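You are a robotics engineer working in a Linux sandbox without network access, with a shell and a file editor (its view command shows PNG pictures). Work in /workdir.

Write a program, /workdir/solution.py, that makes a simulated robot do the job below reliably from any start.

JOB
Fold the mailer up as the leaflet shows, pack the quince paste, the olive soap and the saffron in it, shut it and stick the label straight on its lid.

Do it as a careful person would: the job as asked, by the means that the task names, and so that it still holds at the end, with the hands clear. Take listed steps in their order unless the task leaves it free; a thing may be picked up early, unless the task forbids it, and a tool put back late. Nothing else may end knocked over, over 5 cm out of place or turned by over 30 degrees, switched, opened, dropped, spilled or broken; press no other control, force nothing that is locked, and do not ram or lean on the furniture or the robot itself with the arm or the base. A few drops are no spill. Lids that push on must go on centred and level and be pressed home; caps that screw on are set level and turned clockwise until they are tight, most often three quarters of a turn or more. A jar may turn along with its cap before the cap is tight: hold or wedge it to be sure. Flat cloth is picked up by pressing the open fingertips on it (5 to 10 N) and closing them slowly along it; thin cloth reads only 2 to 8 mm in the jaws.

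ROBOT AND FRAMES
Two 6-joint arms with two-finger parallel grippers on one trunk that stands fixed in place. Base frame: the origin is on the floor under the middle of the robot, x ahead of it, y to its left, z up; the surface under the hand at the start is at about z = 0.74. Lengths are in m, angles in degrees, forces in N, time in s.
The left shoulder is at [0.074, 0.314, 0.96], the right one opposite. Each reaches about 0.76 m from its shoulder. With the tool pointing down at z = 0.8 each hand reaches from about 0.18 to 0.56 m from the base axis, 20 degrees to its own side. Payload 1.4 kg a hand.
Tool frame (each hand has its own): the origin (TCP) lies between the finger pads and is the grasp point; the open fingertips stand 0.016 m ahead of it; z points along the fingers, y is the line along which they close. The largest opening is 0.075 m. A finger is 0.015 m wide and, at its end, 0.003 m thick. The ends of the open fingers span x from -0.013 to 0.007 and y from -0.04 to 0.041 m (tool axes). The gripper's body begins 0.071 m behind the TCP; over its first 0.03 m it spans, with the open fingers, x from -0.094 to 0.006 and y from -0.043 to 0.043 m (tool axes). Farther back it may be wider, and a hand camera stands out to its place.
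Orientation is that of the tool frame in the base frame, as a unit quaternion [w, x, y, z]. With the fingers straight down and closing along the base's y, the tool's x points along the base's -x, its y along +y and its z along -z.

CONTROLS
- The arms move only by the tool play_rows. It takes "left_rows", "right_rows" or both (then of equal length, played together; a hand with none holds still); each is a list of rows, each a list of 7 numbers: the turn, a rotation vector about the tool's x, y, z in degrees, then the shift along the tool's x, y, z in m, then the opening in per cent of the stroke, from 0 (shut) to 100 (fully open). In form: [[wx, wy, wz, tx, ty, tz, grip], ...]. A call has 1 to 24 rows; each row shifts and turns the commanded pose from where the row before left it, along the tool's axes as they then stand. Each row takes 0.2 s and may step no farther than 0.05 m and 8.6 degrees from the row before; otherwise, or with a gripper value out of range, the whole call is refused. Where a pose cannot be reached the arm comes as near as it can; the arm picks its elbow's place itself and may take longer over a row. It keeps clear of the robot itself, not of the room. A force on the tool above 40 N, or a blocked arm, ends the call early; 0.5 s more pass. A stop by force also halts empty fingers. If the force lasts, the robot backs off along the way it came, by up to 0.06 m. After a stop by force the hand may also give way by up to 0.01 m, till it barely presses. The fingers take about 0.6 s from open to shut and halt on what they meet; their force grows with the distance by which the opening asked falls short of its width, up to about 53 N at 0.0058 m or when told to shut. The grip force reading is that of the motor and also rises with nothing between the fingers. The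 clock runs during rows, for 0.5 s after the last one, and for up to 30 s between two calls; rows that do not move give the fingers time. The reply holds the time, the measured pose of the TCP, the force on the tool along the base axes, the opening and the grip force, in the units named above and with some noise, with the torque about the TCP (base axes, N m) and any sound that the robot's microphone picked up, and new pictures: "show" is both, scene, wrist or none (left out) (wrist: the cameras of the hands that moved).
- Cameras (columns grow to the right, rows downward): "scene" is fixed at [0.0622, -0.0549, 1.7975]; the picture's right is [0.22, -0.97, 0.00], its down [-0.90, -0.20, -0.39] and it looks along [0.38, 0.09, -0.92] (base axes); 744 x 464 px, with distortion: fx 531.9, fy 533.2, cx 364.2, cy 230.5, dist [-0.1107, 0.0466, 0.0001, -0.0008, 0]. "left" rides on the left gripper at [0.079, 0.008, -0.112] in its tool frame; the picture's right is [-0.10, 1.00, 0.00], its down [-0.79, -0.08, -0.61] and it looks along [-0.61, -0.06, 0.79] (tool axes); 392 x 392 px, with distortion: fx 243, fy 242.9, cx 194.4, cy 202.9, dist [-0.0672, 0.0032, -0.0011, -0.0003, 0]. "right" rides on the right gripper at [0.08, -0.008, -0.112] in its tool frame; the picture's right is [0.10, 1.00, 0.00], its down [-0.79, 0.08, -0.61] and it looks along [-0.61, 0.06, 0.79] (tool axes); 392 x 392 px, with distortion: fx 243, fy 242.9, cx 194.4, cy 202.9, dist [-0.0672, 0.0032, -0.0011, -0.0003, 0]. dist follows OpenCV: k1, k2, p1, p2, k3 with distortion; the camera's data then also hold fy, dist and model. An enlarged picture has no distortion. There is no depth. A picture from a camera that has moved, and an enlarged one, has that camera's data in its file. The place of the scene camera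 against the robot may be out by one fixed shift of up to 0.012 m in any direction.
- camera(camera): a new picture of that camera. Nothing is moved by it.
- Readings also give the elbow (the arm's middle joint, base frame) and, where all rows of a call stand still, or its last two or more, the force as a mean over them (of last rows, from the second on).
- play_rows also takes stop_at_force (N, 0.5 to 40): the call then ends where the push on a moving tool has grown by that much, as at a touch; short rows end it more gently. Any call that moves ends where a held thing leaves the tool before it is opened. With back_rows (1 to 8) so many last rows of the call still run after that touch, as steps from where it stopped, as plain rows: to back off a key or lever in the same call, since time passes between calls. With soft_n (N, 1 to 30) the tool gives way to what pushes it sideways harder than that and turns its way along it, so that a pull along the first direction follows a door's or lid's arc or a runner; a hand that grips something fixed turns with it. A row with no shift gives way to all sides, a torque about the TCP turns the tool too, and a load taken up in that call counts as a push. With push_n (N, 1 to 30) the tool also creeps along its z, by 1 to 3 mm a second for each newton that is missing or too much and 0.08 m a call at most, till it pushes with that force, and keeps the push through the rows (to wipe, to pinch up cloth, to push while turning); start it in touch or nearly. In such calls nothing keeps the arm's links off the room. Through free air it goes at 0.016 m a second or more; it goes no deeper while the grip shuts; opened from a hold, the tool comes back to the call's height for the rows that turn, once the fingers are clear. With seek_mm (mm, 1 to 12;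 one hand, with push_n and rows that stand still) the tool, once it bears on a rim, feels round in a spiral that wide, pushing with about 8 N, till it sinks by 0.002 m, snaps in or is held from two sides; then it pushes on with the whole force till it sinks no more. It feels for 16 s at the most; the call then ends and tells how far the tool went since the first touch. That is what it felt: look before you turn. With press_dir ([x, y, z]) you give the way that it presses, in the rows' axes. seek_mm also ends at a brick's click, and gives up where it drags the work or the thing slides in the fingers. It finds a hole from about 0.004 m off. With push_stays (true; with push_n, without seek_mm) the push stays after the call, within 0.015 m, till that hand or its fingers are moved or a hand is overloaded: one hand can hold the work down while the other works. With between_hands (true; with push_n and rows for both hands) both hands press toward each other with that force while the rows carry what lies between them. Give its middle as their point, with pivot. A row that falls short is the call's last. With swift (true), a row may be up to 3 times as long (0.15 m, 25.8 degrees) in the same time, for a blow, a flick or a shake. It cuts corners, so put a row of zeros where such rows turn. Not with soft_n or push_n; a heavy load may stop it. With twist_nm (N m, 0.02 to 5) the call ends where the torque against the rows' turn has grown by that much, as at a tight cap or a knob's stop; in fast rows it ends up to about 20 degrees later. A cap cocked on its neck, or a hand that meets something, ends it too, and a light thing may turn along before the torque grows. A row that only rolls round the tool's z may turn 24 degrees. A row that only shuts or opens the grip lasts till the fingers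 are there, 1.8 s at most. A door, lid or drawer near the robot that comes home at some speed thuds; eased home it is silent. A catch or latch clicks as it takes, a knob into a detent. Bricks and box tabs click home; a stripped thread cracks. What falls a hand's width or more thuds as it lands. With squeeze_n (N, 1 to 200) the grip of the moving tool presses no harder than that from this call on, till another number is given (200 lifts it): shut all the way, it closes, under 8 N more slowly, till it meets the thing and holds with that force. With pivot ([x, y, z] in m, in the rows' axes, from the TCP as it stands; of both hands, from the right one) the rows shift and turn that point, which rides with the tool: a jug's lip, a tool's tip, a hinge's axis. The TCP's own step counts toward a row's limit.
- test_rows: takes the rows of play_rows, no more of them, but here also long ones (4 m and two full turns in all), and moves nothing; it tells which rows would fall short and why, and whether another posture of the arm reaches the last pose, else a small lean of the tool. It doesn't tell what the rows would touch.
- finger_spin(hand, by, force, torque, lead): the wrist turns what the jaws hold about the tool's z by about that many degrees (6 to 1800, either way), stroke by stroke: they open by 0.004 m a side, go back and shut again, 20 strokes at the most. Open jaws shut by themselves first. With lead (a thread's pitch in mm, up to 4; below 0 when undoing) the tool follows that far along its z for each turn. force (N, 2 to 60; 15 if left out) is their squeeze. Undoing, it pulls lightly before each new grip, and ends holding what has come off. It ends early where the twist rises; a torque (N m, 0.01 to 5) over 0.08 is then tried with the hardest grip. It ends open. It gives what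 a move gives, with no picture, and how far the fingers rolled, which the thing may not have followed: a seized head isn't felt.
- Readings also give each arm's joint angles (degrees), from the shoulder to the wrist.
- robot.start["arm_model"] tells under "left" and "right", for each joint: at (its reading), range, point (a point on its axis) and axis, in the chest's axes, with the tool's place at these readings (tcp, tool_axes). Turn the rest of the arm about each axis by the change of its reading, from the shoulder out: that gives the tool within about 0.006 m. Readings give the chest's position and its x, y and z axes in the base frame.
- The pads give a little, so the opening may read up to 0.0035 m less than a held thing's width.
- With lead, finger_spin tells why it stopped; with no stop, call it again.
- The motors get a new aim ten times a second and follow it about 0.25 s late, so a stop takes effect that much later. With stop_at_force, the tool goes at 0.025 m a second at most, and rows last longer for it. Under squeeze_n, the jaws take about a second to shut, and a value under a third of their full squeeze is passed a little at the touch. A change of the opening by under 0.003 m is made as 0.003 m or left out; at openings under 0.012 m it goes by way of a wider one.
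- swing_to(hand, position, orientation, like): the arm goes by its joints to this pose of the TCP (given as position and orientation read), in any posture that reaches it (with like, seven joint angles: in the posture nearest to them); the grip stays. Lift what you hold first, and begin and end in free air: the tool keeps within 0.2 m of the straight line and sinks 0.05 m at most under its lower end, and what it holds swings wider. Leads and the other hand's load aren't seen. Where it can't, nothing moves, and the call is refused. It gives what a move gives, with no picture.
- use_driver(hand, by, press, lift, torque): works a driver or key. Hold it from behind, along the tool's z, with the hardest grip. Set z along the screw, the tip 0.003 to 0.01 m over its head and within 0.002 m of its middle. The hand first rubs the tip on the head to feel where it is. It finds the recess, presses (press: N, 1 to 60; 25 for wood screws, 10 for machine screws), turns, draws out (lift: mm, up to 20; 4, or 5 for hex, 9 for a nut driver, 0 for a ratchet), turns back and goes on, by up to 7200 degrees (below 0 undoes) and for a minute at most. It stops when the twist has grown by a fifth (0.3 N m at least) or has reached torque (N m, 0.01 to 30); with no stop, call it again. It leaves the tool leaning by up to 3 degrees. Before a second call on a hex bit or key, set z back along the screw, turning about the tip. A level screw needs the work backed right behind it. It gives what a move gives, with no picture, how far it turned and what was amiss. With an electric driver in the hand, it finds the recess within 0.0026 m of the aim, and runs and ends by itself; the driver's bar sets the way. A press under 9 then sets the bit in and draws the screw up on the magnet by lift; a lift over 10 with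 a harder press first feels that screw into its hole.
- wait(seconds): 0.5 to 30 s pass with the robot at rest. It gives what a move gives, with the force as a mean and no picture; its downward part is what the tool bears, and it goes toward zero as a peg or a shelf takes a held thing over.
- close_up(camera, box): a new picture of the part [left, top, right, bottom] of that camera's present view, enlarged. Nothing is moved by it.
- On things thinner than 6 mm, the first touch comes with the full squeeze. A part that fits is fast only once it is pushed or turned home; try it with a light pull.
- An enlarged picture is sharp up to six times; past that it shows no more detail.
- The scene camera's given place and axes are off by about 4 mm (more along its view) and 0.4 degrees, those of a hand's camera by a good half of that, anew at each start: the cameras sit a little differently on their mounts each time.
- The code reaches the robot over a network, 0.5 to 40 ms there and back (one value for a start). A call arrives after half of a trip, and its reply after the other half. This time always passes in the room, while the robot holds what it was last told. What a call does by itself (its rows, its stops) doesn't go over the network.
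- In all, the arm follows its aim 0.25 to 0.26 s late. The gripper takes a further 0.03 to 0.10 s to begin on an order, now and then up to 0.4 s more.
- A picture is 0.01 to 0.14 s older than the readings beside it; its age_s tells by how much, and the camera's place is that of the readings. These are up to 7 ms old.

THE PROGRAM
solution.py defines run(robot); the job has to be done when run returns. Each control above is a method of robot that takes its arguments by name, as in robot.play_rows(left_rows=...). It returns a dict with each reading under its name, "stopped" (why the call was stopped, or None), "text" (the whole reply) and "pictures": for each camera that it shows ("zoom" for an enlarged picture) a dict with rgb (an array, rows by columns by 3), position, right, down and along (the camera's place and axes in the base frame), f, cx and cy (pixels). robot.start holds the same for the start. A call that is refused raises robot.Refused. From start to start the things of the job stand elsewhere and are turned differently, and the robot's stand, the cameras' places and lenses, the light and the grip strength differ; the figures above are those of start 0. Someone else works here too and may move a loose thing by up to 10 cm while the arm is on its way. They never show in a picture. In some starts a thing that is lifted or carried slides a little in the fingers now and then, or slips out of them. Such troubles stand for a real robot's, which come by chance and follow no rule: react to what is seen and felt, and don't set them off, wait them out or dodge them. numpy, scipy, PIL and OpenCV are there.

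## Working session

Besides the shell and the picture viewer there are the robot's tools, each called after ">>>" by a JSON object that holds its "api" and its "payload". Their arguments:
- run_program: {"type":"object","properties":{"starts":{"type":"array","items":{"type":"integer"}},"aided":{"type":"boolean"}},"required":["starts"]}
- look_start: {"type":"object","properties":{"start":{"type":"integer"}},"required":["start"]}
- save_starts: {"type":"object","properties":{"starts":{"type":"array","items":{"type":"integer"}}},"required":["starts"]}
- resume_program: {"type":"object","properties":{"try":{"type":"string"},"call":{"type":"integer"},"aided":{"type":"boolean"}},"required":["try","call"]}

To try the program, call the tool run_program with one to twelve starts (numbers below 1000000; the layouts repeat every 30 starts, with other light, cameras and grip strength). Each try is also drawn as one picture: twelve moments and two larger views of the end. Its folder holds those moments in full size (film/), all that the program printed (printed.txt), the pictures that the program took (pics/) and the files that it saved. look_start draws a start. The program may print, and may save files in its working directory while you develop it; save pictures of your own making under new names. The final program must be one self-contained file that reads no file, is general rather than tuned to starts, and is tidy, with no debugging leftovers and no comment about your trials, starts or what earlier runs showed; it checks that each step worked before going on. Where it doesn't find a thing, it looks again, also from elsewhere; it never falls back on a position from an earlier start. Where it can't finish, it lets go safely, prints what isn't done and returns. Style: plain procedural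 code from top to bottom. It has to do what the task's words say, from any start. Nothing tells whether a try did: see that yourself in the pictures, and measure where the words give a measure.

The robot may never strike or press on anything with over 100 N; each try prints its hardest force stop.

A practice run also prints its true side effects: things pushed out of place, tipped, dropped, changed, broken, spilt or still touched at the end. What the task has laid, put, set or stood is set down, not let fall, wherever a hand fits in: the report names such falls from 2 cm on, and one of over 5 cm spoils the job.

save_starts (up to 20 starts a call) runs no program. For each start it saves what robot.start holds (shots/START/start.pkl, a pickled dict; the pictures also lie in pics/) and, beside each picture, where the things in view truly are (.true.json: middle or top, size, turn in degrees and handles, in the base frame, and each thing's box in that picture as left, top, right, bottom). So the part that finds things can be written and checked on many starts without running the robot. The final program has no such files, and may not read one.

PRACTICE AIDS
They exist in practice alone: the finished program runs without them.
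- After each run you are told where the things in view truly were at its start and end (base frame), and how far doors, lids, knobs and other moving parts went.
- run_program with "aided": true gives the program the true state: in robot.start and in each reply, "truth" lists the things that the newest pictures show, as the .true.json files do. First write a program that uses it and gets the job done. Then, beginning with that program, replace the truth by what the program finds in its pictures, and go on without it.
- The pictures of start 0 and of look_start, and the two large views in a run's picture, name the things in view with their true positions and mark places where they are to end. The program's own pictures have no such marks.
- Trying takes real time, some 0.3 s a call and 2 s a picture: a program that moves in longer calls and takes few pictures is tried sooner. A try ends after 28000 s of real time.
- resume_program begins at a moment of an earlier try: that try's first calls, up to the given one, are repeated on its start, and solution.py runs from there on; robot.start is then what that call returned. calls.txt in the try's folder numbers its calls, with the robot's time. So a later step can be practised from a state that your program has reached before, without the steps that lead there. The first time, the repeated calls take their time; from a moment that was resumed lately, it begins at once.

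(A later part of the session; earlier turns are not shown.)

```bash
cd /workdir; cat src/3_vision.py src/4_fit.py
```

```text
# ---------------------------------------------------------------- pictures

def project(pic, points):
    d = np.asarray(points, float) - pic["position"]
    z = np.maximum(d @ pic["along"], 1e-3)
    x, y = d @ pic["right"] / z, d @ pic["down"] / z
    if "dist" in pic:
        k1, k2, p1, p2, k3 = pic["dist"]
        r2 = np.minimum(x * x + y * y, 2.5)
        k = 1 + r2 * (k1 + r2 * (k2 + r2 * k3))
        x, y = x * k + 2 * p1 * x * y + p2 * (r2 + 2 * x * x), y * k + p1 * (r2 + 2 * y * y) + 2 * p2 * x * y
    return np.stack([pic["cx"] + pic["f"] * x, pic["cy"] + pic.get("fy", pic["f"]) * y], -1)


def small_move(x):
    return frame(Rotation.from_rotvec(x[:3]).as_matrix(), x[3:6])


def camera_frame(pic):
    axes = np.column_stack([pic["right"], pic["down"], pic["along"]])
    return frame(Rotation.from_matrix(axes).as_matrix(), pic["position"])


def placed(pic, C):
    return {**pic, "right": C[:3, 0], "down": C[:3, 1], "along": C[:3, 2], "position": C[:3, 3]}


def snapshot(camera, box=None):
    """A new picture with its log colours, its camera put where the calibration says it stands."""
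    if box is None:
        pause(1)
        pic = call("camera", camera=camera)["pictures"][camera]
    else:
        pic = call("close_up", camera=camera, box=[float(v) for v in box])["pictures"]["zoom"]
    pic = {**pic, "log": np.log(cv2.GaussianBlur(np.float32(pic["rgb"]), (0, 0), 0.7) + 4), "camera": camera}
    if camera == "scene":
        return placed(pic, S["scene"]["correction"] @ camera_frame(pic))
    pic.update(read=read_joints(camera), mount=np.linalg.inv(read_pose(camera) @ TIP) @ camera_frame(pic))
    return placed(pic, pose(camera) @ pic["mount"] @ small_move(S[camera]["errors"][9:]))


def scene_of(points, margin=0.02):
    """An enlarged scene picture that holds these points."""
    whole = placed(S["scene"], S["scene"]["correction"] @ camera_frame(S["scene"]))
    px = project(whole, points)
    size = np.array(whole["rgb"].shape[1::-1], float)
    half = size / 2 * np.clip(((np.ptp(px, axis=0) + 2 * margin * whole["f"]) / size).max(), 1 / 6, 1)
    middle = np.clip((px.min(0) + px.max(0)) / 2, half, size - half)
    return snapshot("scene", np.r_[middle - half, middle + half])


def sample(image, px):
    px = np.asarray(px, np.float32)
    rows = px.reshape(-1, px.shape[-2], 2)
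    values = cv2.remap(image, rows[..., 0], rows[..., 1], cv2.INTER_LINEAR, borderValue=(np.nan,) * 3)
    return values.reshape(px.shape[:-1] + image.shape[2:])


def from_above(pic, centre, half, z, cell):
    """Log colours of the plane z on a square grid whose columns run along x and rows along y, and that grid."""
    ticks = np.arange(-half, half + cell / 2, cell)
    x, y = np.meshgrid(centre[0] + ticks, centre[1] + ticks)
    grid = np.stack([x, y, np.full_like(x, z)], -1)
    ahead = (grid - pic["position"]) @ pic["along"] > 0.02
    return np.where(ahead[..., None], sample(pic["log"], project(pic, grid)), np.nan), grid


def warmth(log):
    """Near zero on the robot and on paper, more on the card, most on the wood."""
    return log[..., 0] - log[..., 2]


def viewing(hand, target, lean=(0.1, 0.0), roll=0, distance=0.39):
    """A pose from which the hand's camera sees the target; lean is along and across the arm's line."""
    out = np.r_[target[:2], 0] - shoulder(hand)
    along = lean[0] + max(0.0, 2.6 * (np.linalg.norm(out) - 0.42))
    R = tool_axes(along * unit(out) + lean[1] * SIGN[hand] * np.cross(UP, unit(out)) - UP,
                  rot(UP, SIGN[hand] * roll) @ -out)
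    return frame(R, target - R @ (np.array([0.08, 0, -0.128]) + distance * np.array([-0.4, 0, 0.92])))


# ---------------------------------------------------------------- the flat blank, and calibrating on it

FINGERTIPS = np.array([(0.006, 0.0393, -0.0003), (0.006, -0.0393, -0.0003)])
ARM_PRIOR = np.r_[[3.0] * 6, [0.015] * 3, [0.004] * 3, 0.0015, 0.0015, 0.0025]
VIEWS = [((0.1, 0.0), 0), ((0.35, 0.4), 60), ((0.45, 0.0), -70), ((0.1, 0.5), 15), ((0.5, -0.1), 75), ((0.3, 0.3), -40)]


def match_blank(pic, centre, reach, yaws, cell=0.004):
    """The flat blank's likeliest pose within reach of centre (or None), and the card's warmth."""
    log, grid = from_above(pic, centre, 0.32 + reach, TABLE + CARD, cell)
    warm = warmth(log)
    lit = np.nan_to_num(log[..., 0]) > np.percentile(pic["log"][..., 0], 75) - 1.0
    counts, edges = np.histogram(warm[lit], np.arange(-0.5, 2.5, 0.02))
    counts = cv2.GaussianBlur(np.float32(counts)[None], (0, 0), 2)[0]
    peaks = [edges[i] + 0.01 for i in range(len(counts))
             if counts[i] == counts[max(i - 5, 0):i + 6].max() > 0.04 * counts.max()]
    best, found = 0.0, (None, None)
    for card in peaks:
        like = np.where(lit, np.exp(-((warm - card) / 0.13) ** 2), 0)
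        wood = np.where(lit, np.clip((warm - card - 0.12) / 0.12, 0, 1), 0)
        for yaw in yaws if wood.sum() > 0.1 * lit.sum() else ():
            inside = blank_mask(yaw, 0.32, cell)
            ring = cv2.dilate(inside, np.ones((13, 13), np.uint8)) - inside
            score = cv2.matchTemplate(np.float32(like - wood), np.float32(inside) - ring, cv2.TM_CCORR)
            _, peak, _, (col, row) = cv2.minMaxLoc(score / (inside.sum() + ring.sum()))
            if peak > best:
                best, found = peak, (level(*grid[row + len(ring) // 2, col + len(ring) // 2, :2], yaw), card)
    return found


def outline_edges(pic, M, card, span):
    """Where the blank's cut edge shows within span pixels of its place: points, pixel normals and pixels."""
    px = project(pic, apply(M, OUTLINE))
    along = project(pic, apply(M, OUTLINE + 0.001 * np.cross(UP, OUTWARD))) - px
    normal = along[:, ::-1] * [-1, 1] / (np.linalg.norm(along, axis=1)[:, None] + 1e-9)
    steps = np.arange(-span - 2, span + 2.01, 0.5)
    log = sample(pic["log"], px[:, None] + steps[None, :, None] * normal[:, None])
    warm, lit = warmth(log), log[..., 0] > np.percentile(pic["log"][..., 0], 75) - 1.0
    like = np.exp(-((warm - card) / 0.16) ** 2) * lit
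    score = np.nan_to_num(np.clip(like[:, :-6] - like[:, 6:], 0, 1) * (warm[:, 6:] > warm[:, :-6]) * lit[:, 6:])
    weight = score ** 4 * (np.abs(np.arange(score.shape[1]) - score.argmax(1)[:, None]) < 5)
    offset = weight @ steps[3:-3] / (weight.sum(1) + 1e-9)
    seen = (score.max(1) > 0.4) & ((apply(M, OUTLINE) - pic["position"]) @ pic["along"] > 0.05)
    return OUTLINE[seen], normal[seen], (px + offset[:, None] * normal)[seen]


def misfit(pic, M, edges):
    points, normal, px = edges
    return ((project(pic, apply(M, points)) - px) * normal).sum(1)


def fit_blank(pic, M, card, spans, tilt):
    """The blank's pose refined on its outline, or None; the camera's attitude may be out by `tilt` radians."""
    x, prior = np.zeros(6), np.array([tilt, tilt, 0.2, 0.05, 0.05, 0.2 * tilt])
    for span in spans:
        edges = outline_edges(pic, M @ small_move(x), card, span)
        if len(edges[0]) < 40:
            return None
        x = least_squares(lambda x: np.r_[misfit(pic, M @ small_move(x), edges), x / prior], x,
                          loss="cauchy", f_scale=max(span / 6, 0.6), x_scale=prior).x
    M = M @ small_move(x)
    shown = sample(pic["log"], project(pic, apply(M, OUTLINE)))[:, 0] > np.percentile(pic["log"][..., 0], 75) - 0.8
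    return M if (np.abs(misfit(pic, M, edges)) < 1.2).sum() > 0.6 * max(shown.sum(), 80) else None


def spot_blank(tilt):
    """The flat blank's pose as the scene camera shows it; an arm that may hide it is moved."""
    table = np.array([(x, y, TABLE) for x in (0.15, 0.78) for y in (-0.3, 0.45)])
    for height in (0.0, 0.1, -0.1):
        if height:
            fly("left", *(raised(parked(hand), height) for hand in HANDS), hold=1)
        M, card = match_blank(scene_of(table, 0), (0.43, 0.08), 0.24, range(0, 360, 6))
        seen = None if M is None else fit_blank(scene_of(apply(M, OUTLINE)), M, card, (16, 8, 4, 3), tilt)
        if seen is not None:
            S["card"]["scene"] = card
            return seen
    raise Trouble("the flat mailer is not to be seen")


def find_blank():
    """Looks for the flat blank and tells whether it lies where it was thought to."""
    before, seen = S["M"], spot_blank(0.002)
    S["M"] = level(*seen[:2, 3], yaw_of(seen))
    return np.all(np.less(apart(before, S["M"]), (0.002, 0.7)))


def fingertip_pixels(pictures, expected):
    """The open fingers' ends in a hand's pictures, where they alone stay dark; None if they aren't clear."""
    grey = np.float32(np.percentile([pic["rgb"][..., 0] for pic in pictures], 75, axis=0))
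    found = []
    for u, v in expected:
        patch = cv2.resize(cv2.getRectSubPix(grey, (41, 41), (float(u), float(v) + 6)), None, fx=4, fy=4)
        dark, light = np.percentile(patch, [5, 70])
        _, parts = cv2.connectedComponents(np.uint8(patch < (dark + light) / 2))
        rows, cols = np.nonzero(parts == np.bincount(parts[-1], minlength=2)[1:].argmax() + 1)
        if light < 1.8 * dark or not len(rows) or rows.min() == 0:
            return None
        found.append((u + (cols[rows < rows.min() + 12].mean() - 81.5) / 4, v + 6 + (rows.min() - 81.5) / 4))
    return np.array(found)


def calibrate(hand):
    """Fits the arm's errors to its sightings of the blank, and tells how badly each of them agrees."""
    arm, first = S[hand], S[hand]["sightings"][0][0]
    tips = fingertip_pixels([s[0] for s in arm["sightings"]], project(placed(first, first["mount"]), FINGERTIPS))
    flexed = [pic["read"] + FLEX * torques(hand, pic["read"], NO_FORCE, 1.0) for pic, _, _ in arm["sightings"]]

    def residuals(x):
        out = [x / ARM_PRIOR]
        for q, (pic, seen, M) in zip(flexed, arm["sightings"]):
            C = shift(x[6:9]) @ chain(hand, q + x[:6])[0] @ TIP @ pic["mount"] @ small_move(x[9:])
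            D = np.linalg.inv(M) @ C @ np.linalg.inv(camera_frame(pic)) @ seen
            out += [D[:3, 3] / 0.001, rotvec(D[:3, :3]) / 0.25]
        if tips is not None:
            out.append(np.ravel(project(placed(first, first["mount"] @ small_move(x[9:])), FINGERTIPS) - tips) / 0.7)
        return np.concatenate(out)
    fit = least_squares(residuals, arm["errors"], x_scale=ARM_PRIOR)
    arm.update(aim=arm["aim"] + fit.x[:6] - arm["errors"][:6], errors=fit.x)
    return np.abs(fit.fun[15:15 + 6 * len(flexed)]).reshape(-1, 6).max(1)


def sight(hand, views):
    """Calibrates an arm on views of the flat blank; views of a blank that has moved meanwhile are taken again."""
    sightings, kept = S[hand]["sightings"], len(S[hand]["sightings"])
    for _ in range(3):
        for lean, roll in views:
            T = viewing(hand, apply(S["M"], 0.03 * Y), lean, roll)
            if best_joints(hand, T)[1] > 1:
                continue
            fly(hand, T, gap=STROKE)
            pic = snapshot(hand)
            M, card = match_blank(pic, S["M"][:2, 3], 0.06, yaw_of(S["M"]) + np.arange(-9, 10, 3))
            seen = None if M is None else fit_blank(pic, M, card, (24, 16, 10, 6, 3, 3), 0.08)
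            if seen is not None:
                S["card"][hand] = card
                sightings.append((pic, seen, S["M"]))
                calibrate(hand)
        fly(hand, parked(hand), hold=1)
        if not find_blank():
            del sightings[kept:]
        elif len(sightings) >= kept + 2:
            break
        else:
            views = VIEWS
    require(len(sightings) >= 2, f"the {hand} camera doesn't show the mailer")
    while (misses := calibrate(hand)).max() > 5 and len(sightings) > 2:
        sightings.pop(misses.argmax())


def survey():
    """Takes the flat blank for the measure of all things: the scene camera and both arms are set by it."""
    park()
    seen = spot_blank(0.01)
    S["M"] = level(*seen[:2, 3], yaw_of(seen))
    S["scene"]["correction"] = S["M"] @ np.linalg.inv(seen)
    for hand in HANDS:
        sight(hand, VIEWS[:3])


# ---------------------------------------------------------------- the cartons and the label

HEIGHTS = {**dict.fromkeys(CARTONS, TABLE), "label": TABLE + 0.075}
FEEDER = shift([0, 0.041, -0.075])


def ramp(value, low, high):
    return np.clip((np.nan_to_num(value, nan=low) - low) / (high - low), 0, 1)


def likeness(name, log, pic):
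    """How much these log colours look like the thing's, from 0 to 1."""
    wood = pic["log"][::4, ::4][warmth(pic["log"][::4, ::4]) > 0.55]
    wood = np.median(wood, axis=0) if len(wood) else np.array([5.0, 4.65, 4.2])
    red, yellow, light = log[..., 0] - log[..., 1], log[..., 1] - log[..., 2], log[..., 0] - wood[0]
    if name == "quince paste":
        return ramp(yellow - wood[1] + wood[2], 0.15, 0.3) * ramp(red, 0.2, 0.3) * ramp(light, -0.9, -0.6)
    if name == "olive soap":
        return ramp(yellow - red, 0.25, 0.4) * ramp(-red, -0.1, 0.0) * ramp(light, -1.8, -1.4)
    if name == "saffron":
        return ramp(red - yellow, 0.1, 0.3) * ramp(red, 0.35, 0.45) * ramp(light, -1.4, -1.0)
    grey = ramp(-warmth(log), -0.4, -0.25)
    return grey * (ramp(light, -0.1, 0.15) if name == "label" else ramp(-light, 0.1, 0.4))


def filled(shape, px):
    """A mask of the pixels' convex hull."""
    return cv2.fillConvexPoly(np.zeros(shape, np.uint8), cv2.convexHull(np.int32(np.clip(px, -4e3, 4e3) * 16)), 1, shift=4)


def climb(score, x, steps, rounds):
    """Raises score(x) by trying each number up and down by its step, and halves the steps `rounds` times."""
    x, best = np.array(x, float), score(x)
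    for scale in 0.5 ** np.arange(rounds):
        for _ in range(8):
            before = best
            for move in np.vstack([np.diag(steps), -np.diag(steps)]) * scale:
                if (value := score(x + move)) > best:
                    x, best = x + move, value
            if best == before:
                break
    return x, best


def stances(name):
    """The thing's length, width and height as it lies flat and, for a carton, as it stands on a side or an end."""
    a, b, c = SIZES[name]
    return [(a, b, c), (a, c, b), (b, c, a)] if name in CARTONS else [(a, b, c)]


def match_thing(name, pic, centre, reach, cell=0.003):
    """The thing's likeliest pose within reach of centre, or None."""
    log, grid = from_above(pic, centre, reach + 0.12, HEIGHTS[name] + 0.8 * SIZES[name][2], cell)
    like = cv2.morphologyEx(np.float32(likeness(name, log, pic)), cv2.MORPH_CLOSE, np.ones((3, 3)))
    best, found, n = 0.25, None, round(0.12 / cell)
    for yaw in range(0, 360 if name == "label" else 180, 12):
        def mask(thing, T=np.eye(4)):
            return filled((2 * n + 1,) * 2, apply(level(0, 0, yaw) @ T, corners(SIZES[thing]))[:, :2] / cell + n)
        inside = mask(name)
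        ring = cv2.dilate(inside, np.ones((11, 11), np.uint8)) - cv2.dilate(inside, np.ones((5, 5), np.uint8))
        score = cv2.matchTemplate(like, np.float32(inside / inside.sum() - 1.5 * ring / ring.sum()), cv2.TM_CCORR)
        if name == "label":
            dark = mask("feeder", FEEDER) * (1 - inside) - 0.3 * ring * (1 - mask("feeder", FEEDER))
            dark = np.float32(dark / np.maximum(dark, 0).sum())
            score *= cv2.matchTemplate(np.float32(likeness("feeder", log, pic)), dark, cv2.TM_CCORR).clip(0)
        _, peak, _, (col, row) = cv2.minMaxLoc(score)
        if peak > best:
            best, found = peak, level(*grid[row + n, col + n, :2], yaw, HEIGHTS[name])
    return found


def fit_thing(name, pic, T, least=0.75):
    """The thing's pose and stance refined on its colour, or None if less than that share of it shows."""
    width = int(np.ptp(project(pic, apply(T, corners(SIZES[name]))), axis=0).max() / 10) | 1
    like = cv2.morphologyEx(np.float32(likeness(name, pic["log"], pic)), cv2.MORPH_CLOSE, np.ones((width, width)))

    def pixels(x, size):
        return project(pic, apply(T @ level(*x, 0), corners(size)))

    def cover(x, size):
        mask = filled(like.shape, pixels(x, size))
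        return (cv2.mean(like, mask)[0] - 0.45) * cv2.countNonZero(mask) * (1 if size == SIZES[name] else 0.92)
    fits = [(*climb(lambda x: cover(x, size), (0, 0, turn), (0.004, 0.004, 5), 5), size) for size in stances(name)
            for turn in ((0,) if size == SIZES[name] else (0, 90))]
    x, _, size = max(fits, key=lambda fit: fit[1])
    px, T = pixels(x, size), T @ level(*x, 0)
    whole = np.all((px > -2) & (px < np.add(like.shape[::-1], 2))) and cv2.mean(like, filled(like.shape, px))[0] > least
    return (T, size) if whole and (name in CARTONS or stands_out(name, pic, T)) else None


def stands_out(name, pic, T, times=3):
    """Whether so many times more of the thing's colour shows at T than beside it; glare may wash out its top."""
    like = likeness(name, pic["log"], pic)
    near, far = (filled(like.shape, project(pic, apply(T, corners(np.add(SIZES[name], (margin, margin, 0))))))
                 for margin in (0.014, 0.05))
    return like[near > 0].sum() > max(0.05 * near.sum(), times * like[far > near].sum())


def unmistakable(name, pic, T, size):
    """Whether the thing lies flat and alone and shows print on its top, as furniture of its colour does not."""
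    top = corners(np.multiply(size, (0.6, 0.6, 0))) + size[2] * UP
    green = pic["log"][filled(pic["log"].shape[:2], project(pic, apply(T, top))) > 0, 1]
    return size == SIZES[name] and green.std() > 0.04 and stands_out(name, pic, T, 16)


def look_from_above(name, centre, reach):
    """The thing's pose and stance if the scene camera leaves no doubt of them, and the likeliest place for it."""
    area = apply(shift([*centre, TABLE]), corners([2 * reach, 2 * reach, 0.08]))
    T = match_thing(name, scene_of(area, 0), centre, reach)
    if T is None:
        return None, []
    pic = scene_of(apply(T, corners(SIZES[name])), 0.04)
    seen = fit_thing(name, pic, T)
    return seen if seen and unmistakable(name, pic, *seen) else None, [T[:2, 3]]


def look_with(hand, name, centre, reach):
    """The thing's pose and stance if the hand's camera leaves no doubt of them or shows them twice, else None."""
    found = seen = None
    for lean in ((0.1, 0.0), (0.1, 0.4), (0.45, 0.0)):
        views = [T for roll in (0, 70) if fits(hand, T := viewing(hand, np.r_[centre, TABLE], lean, roll), STROKE)]
        if found or not views:
            continue
        fly(hand, views[0], gap=STROKE)
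        pic = snapshot(hand)
        T = match_thing(name, pic, centre, reach)
        if T is None:
            break
        earlier, seen, centre, reach = seen, fit_thing(name, pic, T), T[:2, 3], 0.06
        if seen and (unmistakable(name, pic, *seen) or earlier and apart(earlier[0], seen[0])[0] < 0.012):
            found = seen
    fly(hand, parked(hand), hold=1)
    return found


def find(name):
    """Finds a carton or the label with the scene camera, or else with the hands' cameras."""
    known = [S["things"][name][0][:2, 3]] if name in S["things"] else []
    seen, hints = None, []
    for centre, reach in [*((centre, 0.13) for centre in known), ((0.47, 0.08), 0.56)]:
        if not seen:
            seen, hint = look_from_above(name, centre, reach)
            hints += hint
    stations = [(0.38, 0.44), (0.56, 0.36), (0.3, 0.22), (0.3, -0.1), (0.55, -0.15), (0.4, -0.28)]
    for centre in known + hints + stations[::1 if name in CARTONS[:2] else -1]:
        seen = seen or look_with("left" if centre[1] > 0.05 else "right", name, centre, 0.2)
    require(seen, f"the {name} is not to be seen")
    S["things"][name] = seen
    if name == "label":
        S["things"]["feeder"] = seen[0] @ FEEDER, SIZES["feeder"]
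    return seen[0]


def find_leaflet():
    """Points on the table where the white leaflet begins, beyond the place of work."""
    pic = scene_of(apply(shift([0.7, 0.15, TABLE]), corners([0.3, 0.7, 0])), 0)
    log, grid = from_above(pic, (0.9, 0.15), 0.32, TABLE, 0.008)
    white = (warmth(log) < S["card"]["scene"] - 0.2) & (log[..., 0] > np.median(pic["log"][..., 0]) - 0.35)
    white = cv2.morphologyEx(np.uint8(white), cv2.MORPH_OPEN, np.ones((2, 2)))
    return grid[(white > 0) & (grid[..., 0] < 0.8) & (grid[..., 1] > -0.05)]


# ---------------------------------------------------------------- seeing how far the mailer is folded

def panel_map():
    """The number of the panel that covers each square millimetre of the flat blank; its origin is in the middle."""
    numbers = np.full((601, 601), 255, np.uint8)
    for k, panel in enumerate(PANELS.values()):
        cv2.fillPoly(numbers, [np.int32(np.round(np.array(panel[3]) * 1000 + 300))], k)
    return numbers


def panel_under(points):
    return PANEL_MAP[tuple(np.moveaxis(np.clip(np.int32(points[..., 1::-1] * 1000 + 300.5), 0, 600), -1, 0))]


PANEL_MAP = panel_map()
SLABS = [np.array([(x, y, z) for x, y in panel[3] for z in (-CARD / 2, CARD / 2)]) for panel in PANELS.values()]
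SLAB_PANEL = np.repeat(np.arange(len(SLABS)), [len(slab) for slab in SLABS])


def edge_samples():
    """Points on the cut edges and the creases with their outward normals and their panels; the cut edges come first."""
    cut = len(OUTLINE)
    points, normals = [OUTLINE * [1, 1, 0]], [OUTWARD]
    for parent, point, axis, outline in PANELS.values():
        edge, outward = border(outline, 0.005)
        if parent and not parent.endswith("top"):
            on_crease = np.linalg.norm(np.cross(edge - point, axis), axis=1) < 0.0006
            points.append(edge[on_crease])
            normals.append(outward[on_crease])
    points, normals = np.vstack(points), np.vstack(normals)
    return points, normals, panel_under(points - 0.002 * normals) % len(PANELS), np.arange(len(points)) < cut


EDGE, EDGE_OUTWARD, EDGE_PANEL, IS_CUT = edge_samples()
EDGE_ALONG = np.cross(UP, EDGE_OUTWARD)


def on_panels(frames, numbers, points):
    return np.einsum("nij,nj->ni", frames[numbers, :3, :3], points) + frames[numbers, :3, 3]


def frames_at(M, angles):
    return M @ np.array(list(panel_frames(angles).values()))


def mailer_points(angles):
    return on_panels(frames_at(S["M"], angles), SLAB_PANEL, np.vstack(SLABS))


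def with_evidence(pic):
    """Adds to a picture where it shows card (1) or table (-1), the way its edges run, and the dark flutes of cut card."""
    log, scale = pic["log"], pic["f"] / np.linalg.norm(S["M"][:3, 3] - pic["position"]) / 1000
    warm, mask = warmth(log) - S["card"][pic["camera"]], silhouette(pic, frames_at(S["M"], S["angles"]))
    wood = (cv2.dilate(mask, np.ones((81, 81))) > mask) & (warm > 0.15) & (warm < 0.65)
    red, green, blue = cv2.split(cv2.GaussianBlur(log, (0, 0), 0.7) - np.median(log[wood | ~wood.any()], axis=0))
    known = 1 - cv2.dilate(cv2.morphologyEx(np.uint8((warm < -0.2) | (warm > 0.65)), cv2.MORPH_OPEN, np.ones((3, 3))), np.ones((7, 7)))
    card = np.tanh(20 * (green - red) + 9 * (blue - green) - 2.2 * np.maximum(green, -0.4) - 1.8) * known
    flutes = cv2.morphologyEx(log[..., 1], cv2.MORPH_BLACKHAT, np.ones((max(int(4 * scale) | 1, 5),) * 2))
    flutes = cv2.GaussianBlur(np.minimum(flutes, 0.5) * known, (0, 0), 1.2 * scale) - 0.04 * known
    smooth = cv2.GaussianBlur(np.dstack([green, red - blue]), (0, 0), max(scale, 0.6))
    dx, dy = (cv2.Sobel(smooth, cv2.CV_32F, *order) / 8 * max(scale, 0.6) for order in ((1, 0), (0, 1)))
    edges = np.dstack([(dx * dx - dy * dy).sum(2), 2 * (dx * dy).sum(2)]) / ((dx * dx + dy * dy).sum(2)[..., None] + 0.04 ** 2)
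    return {**pic, "card": np.float32(card), "marks": np.float32(np.dstack([edges, flutes])), "scale": scale}


def silhouette(pic, frames):
    px = np.int32(np.clip(project(pic, on_panels(frames, SLAB_PANEL, np.vstack(SLABS))), -4e3, 4e3) * 16)
    mask = np.zeros(pic["log"].shape[:2], np.uint8)
    for k in range(len(SLABS)):
        cv2.fillConvexPoly(mask, cv2.convexHull(px[SLAB_PANEL == k]), 1, shift=4)
    return mask


def agreement(pic, frames):
    """How well the picture bears out the mailer's silhouette and its visible edges, in square millimetres."""
    mask, points = silhouette(pic, frames), on_panels(frames, EDGE_PANEL, EDGE)
    local = (np.vstack([points, pic["position"]]) - frames[:, None, :3, 3]) @ frames[:, :3, :3]
    near, eye = local[:, :-1], local[:, -1:]
    part = np.clip(near[..., 2:] / (near[..., 2:] - eye[..., 2:] + 1e-9), 0, 1)
    shown = ~((panel_under(near + part * (eye - near)) == np.arange(len(SLABS))[:, None]) & (part[..., 0] > 0.006)).any(0)
    rays = (eye[EDGE_PANEL, 0] - EDGE)[shown]
    facing = np.maximum((rays * EDGE_OUTWARD[shown]).sum(1) / np.linalg.norm(rays, axis=1), 0) * IS_CUT[shown]
    px = project(pic, points[shown])
    u, v = (project(pic, on_panels(frames, EDGE_PANEL, EDGE + 0.001 * EDGE_ALONG)[shown]) - px).T / pic["scale"]
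    square, skew, flutes = np.nan_to_num(sample(pic["marks"], px)).T
    lined_up = (square * (v * v - u * u) - skew * 2 * u * v) / (np.hypot(u, v) + 1e-6)
    area = cv2.mean(pic["card"], mask)[0] * cv2.countNonZero(mask) / pic["scale"] ** 2
    return area + 20 * lined_up.sum() + 100 * flutes @ facing


def refine(score, x, spread, rounds):
    """Raises score(x) with tries from a cloud that moves to the best of them and takes their shape."""
    random, cloud = np.random.default_rng(0), np.diag(np.square(spread))
    for _ in range(rounds):
        best = np.array(sorted(random.multivariate_normal(x, cloud, 36), key=score)[-8:])
        x, cloud = best.mean(0), 0.75 * cloud + 0.25 * (best - x).T @ (best - x) / len(best)
    return x


def loose_creases():
    """The creases that have been bent and that no latched side holds fast."""
    fast = [name for side in S["latched"] for name in PANELS
            if name in ("front", "back") or name.startswith(side) and "wing" not in name]
    return [name for name in S["angles"] if name not in fast]


def fit_mailer(pictures, M, doubtful):
    """The mailer's pose and crease angles that agree best with the pictures; the doubtful ones may be far out."""
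    names = list(dict.fromkeys([*doubtful, *loose_creases()]))
    usual, sure = np.array([S["angles"][name] for name in names], float), np.arange(len(names)) >= len(doubtful)

    def state(x):
        return M @ level(*x[:2] / 1000, x[2], 0), {**S["angles"], **dict(zip(names, x[3:]))}

    def score(x):
        frames = frames_at(*state(x))
        return sum(agreement(pic, frames) for pic in pictures) - np.where(sure, 8, 2) @ np.abs(x[3:] - usual)
    x = climb(lambda x: score(np.r_[x, usual]), np.zeros(3), (20, 20, 8), 2)[0]
    x = refine(score, np.r_[x, usual], np.r_[5, 5, 2, np.where(sure, 3, 8)], 14)
    for k in range(3, 3 + len(doubtful)):
        x = max([x, *(np.r_[x[:k], angle, x[k + 1:]] for angle in range(-60, 112, 3))], key=score)
    return state(refine(score, x, np.r_[1.5, 1.5, 0.7, np.where(sure, 2, 4)], 22))


def watching(hand):
    """Whether the hand is free and has the mailer before its camera."""
    x, y, z = apply(np.linalg.inv(pose(hand)), S["M"][:3, 3]) - [0.08, 0, -0.128]
    return hand not in (S["load"], S["held"] and S["held"][0]) and z > 0.15 and -0.9 < x / z < 0 and abs(y / z) < 0.6


def mismatch(pictures, frames):
    """The share of the mailer's silhouette in which the pictures show the table."""
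    shown = np.concatenate([pic["card"][silhouette(pic, frames) > 0] for pic in pictures])
    return (shown < -0.6).sum() / np.count_nonzero(shown) if np.count_nonzero(shown) > 3000 else 1.0


def see(creases={}):
    """Fits the mailer to new pictures; the named creases are thought to stand at these angles, but may be anywhere."""
    S["angles"].update(creases)
    for margin in (0.03, 0.06, 0.12):
        if S["held"]:
            follow()
        before, pictures = S["M"], [snapshot(hand) for hand in HANDS if watching(hand)]
        pictures = [with_evidence(pic) for pic in (*pictures, scene_of(mailer_points(S["angles"]), margin))]
        S["M"], S["angles"] = fit_mailer(pictures, before, list(creases))
        if S["held"]:
            hand, *grips = S["held"]
            S["held"] = hand, *(np.linalg.inv(S["M"]) @ before @ grip for grip in grips)
        if mismatch(pictures, frames_at(S["M"], S["angles"])) < 0.25 and apart(before, S["M"])[0] < 0.03:
            return
    raise Trouble("the mailer doesn't look as it should")
```

```bash
cd /workdir; cat src/5_goods.py src/8_run.py
```

```text
# ---------------------------------------------------------------- handling the cartons

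PLATE = shift([0.057, 0, 0.845]), (0.2, 1.0, 0.05)
FINGER_SECTIONS = ((0, -.008, .003), (.015, -.018, .005), (.03, -.028, .007), (.045, -.042, .013), (.058, -.057, .018),
                   (.073, -.092, .024), (.105, -.094, .024))  # distance from the end, far edge, thickness


def hand_points(gap):
    fingers = [(x, s * (gap / 2 + thick), -d) for s in (1, -1) for d, edge, thick in FINGER_SECTIONS
               for x in np.linspace(edge, 0.006, 4)]
    camera = list(itertools.product((0.066, 0.104), (-0.022, 0.022), (-0.116, -0.152)))
    wrist = list(itertools.product((-0.075, -0.013), (-0.031, 0.031), (-0.16, -0.21)))
    return np.array(fingers + camera + wrist)


def room_at(points, but):
    """How near these points come to any of the things but some."""
    return min((distance_to(*thing, points) for name, thing in S["things"].items() if name not in but), default=1.0)


def fits(hand, T, gap, but=(), room=0.006):
    """Whether the hand reaches T with ease and keeps clear of the robot and of all things but some."""
    points = apply(T, hand_points(gap))
    if room_at(points, but) < room:
        return False
    q, miss = best_joints(hand, T)
    low, high = limits(hand)
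    return (miss < 0.1 and min(*(q - low), *(high - q)) > 2
            and distance_to(*PLATE, points - S[hand]["errors"][6:9]) > 0.015
            and distance_to(*PLATE, chain(hand, q)[1][3:5]) > 0.065)


def carton_grip(bearing, lean):
    """The hand's pose in the frame of a carton's foot; it points along the bearing and leans back from it."""
    u, (c, s) = rot(UP, bearing) @ X, cos_sin(lean)
    return frame(tool_axes(s * u - c * UP, -u), 0.006 * s * u + (0.004 + 0.006 * s) * UP)


def width_of(name, bearing):
    return SIZES[name][1 - round(bearing / 90) % 2]


def can_grip(name, hand, C, bearing, lean, skew=0):
    T, gap = C @ carton_grip(bearing + skew, lean), min(width_of(name, bearing) + 0.022, STROKE)
    way = [raised(T, height) for height in (0.12, 0.06, 0)]
    return all(fits(hand, T, gap, but=[name]) for T in way[::-1]) and allowed(hand, way, gap)


def packing_grip(name, C):
    """A grip (hand, bearing, lean) with which the carton at C goes into the mailer, or None."""
    hand, bearings, leans = ("right", (90, 270), (15, 10)) if name == "saffron" else ("left", (0, 180), (28, 22, 35))
    grips = [(hand, bearing, lean) for lean in leans for bearing in bearings]
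    return next((grip for grip in grips if can_grip(name, hand, C, *grip[1:])), None)


def any_grip(name, C):
    """Any grip (hand, bearing, lean, skew) on the carton at C, or None; the jaws turn it straight by the skew."""
    hand = "right" if name == "saffron" else "left"
    bearings = (0, 180) if name == "quince paste" else (0, 180, 90, 270)
    grips = [(hand, b, lean, skew) for skew in (0, 15, -15, 25, -25) for lean in (20, 5, 35, 45, 55) for b in bearings]
    return next((grip for grip in grips if can_grip(name, hand, C, *grip[1:])), None)


def out_of_the_way(name, C):
    y = apply(C, corners(SIZES[name]))[:, 1]
    return y.max() < -0.14 if name == "saffron" else y.min() > 0.44


def waiting_place(name, hand, bearing, lean):
    """A free place beside the work where this grip can set the carton down, and from which it can be packed."""
    ys = (-0.21, -0.26, -0.31, -0.36, -0.41) if hand == "right" else (0.49, 0.52)
    spots = sorted(itertools.product(np.arange(0.38, 0.56, 0.02), ys), key=lambda p: abs(p[0] - 0.38) + abs(p[1]))
    for (x, y), turn in itertools.product(spots, (0, -30, 30, -60, 60)):
        out = np.array([x, y, 0]) - shoulder(hand)
        C = level(x, y, np.degrees(np.arctan2(out[1], out[0])) + turn - bearing, TABLE)
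        if (room_at(rim(C, SIZES[name]), [name]) > 0.03 and out_of_the_way(name, C)
                and can_grip(name, hand, C, bearing, lean) and packing_grip(name, C)):
            return C
    raise Trouble(f"there is no room for the {name}")


def shove(name):
    """Tips a standing carton over, or draws a flat one by its top to where it can be gripped; tells whether there is room."""
    C, size = S["things"][name]
    flat, hand = size == SIZES[name], nearer_hand(C)
    out = unit(C[:3, 3] - TABLE * UP - shoulder(hand))
    moves = [distance * rot(UP, bearing) @ X for distance in (0.06, 0.1) for bearing in (0, 45, -45, 90, -90, 135, -135, 180)]
    for move in moves if flat else (size[2] * C[:3, 1], -size[2] * C[:3, 1]):
        goal, u = shift(move) @ C, unit(move)
        if room_at(rim(goal, SIZES[name]), [name]) < 0.01 or goal[0, 3] < min(C[0, 3], 0.36) or flat and not any_grip(name, goal):
            continue
        for lean, roll in itertools.product((0, 0.4, 0.8, -0.5, -0.8), (0, 90, -90)):
            spot = size[2] * UP if flat else (size[2] - 0.012) * UP - (size[1] / 2 + 0.02) * u
            start = resting(frame(tool_axes(lean * out - UP, rot(UP, roll) @ -out), C[:3, 3] + spot))
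            end = shift(move if flat else 0.6 * move + 0.014 * u) @ start
            way = [shift(0.04 * out + 0.08 * UP) @ start, raised(start, 0.012), start, end, raised(end, 0.07)]
            if all(fits(hand, T, 0.0, [name]) for T in way) and allowed(hand, way, 0.0):
                down, along = -4 * flat * UP, 2 * flat * S["M"][:3, :3].T @ u
                fly(hand, way[0], gap=0.0)
                go(hand, [way[1], start, (start, down), (start, down + along), (end, down + along)], step=0.006, hold=1)
                go(hand, [end, way[-1]], step=0.02)
                fly(hand, parked(hand), hold=1)
                return True
    return False


def pick(name, hand, bearing, lean, skew=0):
    """Takes the carton up, unless a last look from close by shows it elsewhere; tells whether the hand holds it."""
    C, G, width = S["things"][name][0], carton_grip(bearing + skew, lean), width_of(name, bearing)
    fly(hand, [raised(C @ G, 0.12), raised(C @ G, 0.06)], gap=min(width + 0.025, STROKE))
    pic = snapshot(hand)
    seen, size = fit_thing(name, pic, C, 0.7) or (C, SIZES[name] if stands_out(name, pic, C) else None)
    if size == SIZES[name] and np.all(np.less(apart(C, seen), (0.015, 12))):
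        go(hand, [raised(seen @ G, 0.025), seen @ G], step=0.012, hold=1)
        go(hand, seen @ G, gap=width - 0.004, squeeze_n=7, hold=3)
        if -0.003 < opening(hand) - width < 0.0015:
            S["load"], S["taken"] = hand, (seen @ G, width)
            go(hand, raised(seen @ G, 0.11), step=0.02)
            return True
        go(hand, seen @ G, gap=min(width + 0.02, STROKE), hold=1)
    go(hand, raised(C @ G, 0.12), step=0.025)
    fly(hand, parked(hand), hold=1)
    return False


def set_down(hand, way, width):
    """Lowers the carton along the way and opens the jaws just wide enough to leave it."""
    go(hand, way, step=0.004, hold=1)
    S["load"] = None
    go(hand, aimed(hand), gap=width + 0.006, hold=1)


def put_back(hand):
    """Returns the carton in the hand to where it was taken from."""
    T, width = S["taken"]
    try:
        go(hand, raised(pose(hand), max(TABLE + 0.11 - pose(hand)[2, 3], 0)), step=0.02)
        fly(hand, raised(T, 0.11))
        set_down(hand, T, width)
    except Trouble as trouble:
        print(f"The carton can't be put back: {trouble}.")


def after_slip(hand):
    S["load"] = None
    T = aimed(hand)
    go(hand, raised(T, max(TABLE + 0.11 - T[2, 3], 0)), step=0.025)
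    fly(hand, parked(hand), hold=1)


def set_aside(name):
    """Moves a carton towards where it can wait and be packed from; tells whether a hand could get at it."""
    C, size = S["things"][name]
    grip = any_grip(name, C) if size == SIZES[name] else None
    if grip is None:
        return shove(name)
    hand, bearing, lean, _ = grip
    goal = waiting_place(name, hand, bearing, lean)
    T = goal @ carton_grip(bearing, lean)
    try:
        if pick(name, *grip):
            fly(hand, raised(T, 0.11))
            go(hand, raised(T, 0.015), step=0.02)
            set_down(hand, T, width_of(name, bearing))
            S["things"][name] = goal, size
            go(hand, raised(T, 0.1), step=0.025)
            fly(hand, parked(hand), hold=1)
    except Slip:
        after_slip(hand)
    return True


def clear_table():
    """Finds the cartons and the feeder, and moves those cartons that lie in the way of the folding."""
    find("label")
    for _ in range(12):
        astray = [name for name in CARTONS if not out_of_the_way(name, find(name)) or S["things"][name][1] != SIZES[name]]
        if not astray:
            return
        require(any(set_aside(name) for name in astray), f"no hand gets at the {astray[0]}")
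    raise Trouble("the cartons stay in the way")


def inside(name):
    """Whether the carton lies within the mailer's walls."""
    x, y, _ = apply(np.linalg.inv(S["M"]), S["things"][name][0][:3, 3])
    return abs(x) < 0.075 and abs(y) < 0.045


def stow(name, hand, bearing, lean, xs):
    """Brings the carton in over the front wall, lowers it at the first of the xs and slides it to the last."""
    def place(x, height):
        turn, y = (90, 0.004) if hand == "left" else (180, 0.0)
        return S["M"] @ level(x, y, turn - bearing, CARD / 2 + height)

    def spot(x, height):
        return place(x, height) @ carton_grip(bearing, lean)
    above = shifted(spot(xs[0], 0.085), -0.006 * Y)
    before = shifted(above, [SIGN[hand] * 0.03, -0.045, 0.01])
    aside = shifted(before, SIGN[hand] * 0.17 * X)
    fly(hand, aside)
    go(hand, [before, above, spot(xs[0], 0.02)], step=0.02)
    set_down(hand, [spot(xs[0], 0.002), spot(xs[-1], 0.002), spot(xs[-1], 0.0)], width_of(name, bearing))
    go(hand, spot(xs[-1], 0.075), step=0.025)
    seen = fit_thing(name, snapshot(hand), place(xs[-1], 0.0), 0.3)
    go(hand, [before, aside], step=0.025)
    park()
    S["things"][name] = seen or (place(xs[-1], 0.0), SIZES[name])
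    return seen


def pack(name, xs):
    """Puts a carton into the mailer, its long side from front to back."""
    for _ in range(7):
        grip = packing_grip(name, find(name))
        if inside(name):
            return
        if grip is None or S["things"][name][1] != SIZES[name]:
            require(set_aside(name), f"no hand gets at the {name}")
            continue
        fly(OTHER[grip[0]], standby(OTHER[grip[0]]), hold=1)
        see()
        try:
            if pick(name, *grip) and stow(name, *grip, xs) and inside(name):
                return
        except Slip:
            after_slip(grip[0])
        park()
    raise Trouble(f"the {name} could not be packed")
# ---------------------------------------------------------------- the job

STEPS = [(survey, "find the mailer"), (clear_table, "clear the place of work"), (lay_out, "lay the blank out"),
         (lift_flaps, "break the first creases"), (fold_back_wall, "fold the back wall"),
         (fold_front_wall, "fold the front wall"), (turn_to_robot, "turn the mailer"),
         (fold_right_side, "fold the right side"), (fold_left_side, "fold the left side"), (pack_cartons, "pack the cartons"), (fold_wings, "fold the wings"),
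         (shut_lid, "shut the lid"), (stick_label, "stick the label on")]


def retreat(hand):
    """Brings a hand up over the mailer's height and out to its own side."""
    T = aimed(hand)
    spot = np.clip(T[:2, 3], (0.27, -0.4), (0.42, 0.5))
    highs = [frame(P[:3, :3], [*spot, TABLE + height]) for height in (0.27, 0.23, 0.19) for P in (T, standby(hand), parked(hand))]
    fly(hand, [high for high in highs if best_joints(hand, high)[1] < 1][:1] + [parked(hand)], hold=1)


def withdraw():
    """Takes all force off, lets go of everything and brings the hands well clear of the mailer."""
    if S["load"]:
        put_back(S["load"])
    for hand in sorted(HANDS, key=lambda hand: bool(S["held"]) and hand == S["held"][0]):
        T, gap = pose(hand), min(opening(hand) + 0.014, STROKE)
        start_afresh(hand)
        for move in (lambda: settle(hand), lambda: go(hand, T, gap=gap, hold=2, squeeze_n=200),
                     lambda: go(hand, backed(T, 0.06), step=0.015), lambda: retreat(hand)):
            try:
                move()
            except Trouble as trouble:
                print(f"The {hand} hand is hindered: {trouble}.")
    S.update(held=None, load=None)


def take_stock():
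    """Looks afresh at a mailer that is partly folded."""
    if S["angles"]:
        stand_by()
        see({name: S["angles"][name] for name in loose_creases()})


def attempt(step, tries=3):
    """Runs a step, and again from where things stand if it fails; tells whether it is done."""
    for again in range(tries):
        try:
            if again:
                take_stock()
            step()
            return True
        except Trouble as trouble:
            print(f"Trouble: {trouble}.")
            withdraw()
    return False


def run(robot):
    begin(robot)
    for k, (step, _) in enumerate(STEPS):
        if not attempt(step):
            print(f"Not done: {', '.join(name for _, name in STEPS[k:])}.")
            return
    print("The mailer is folded, packed, shut and labelled.")
```

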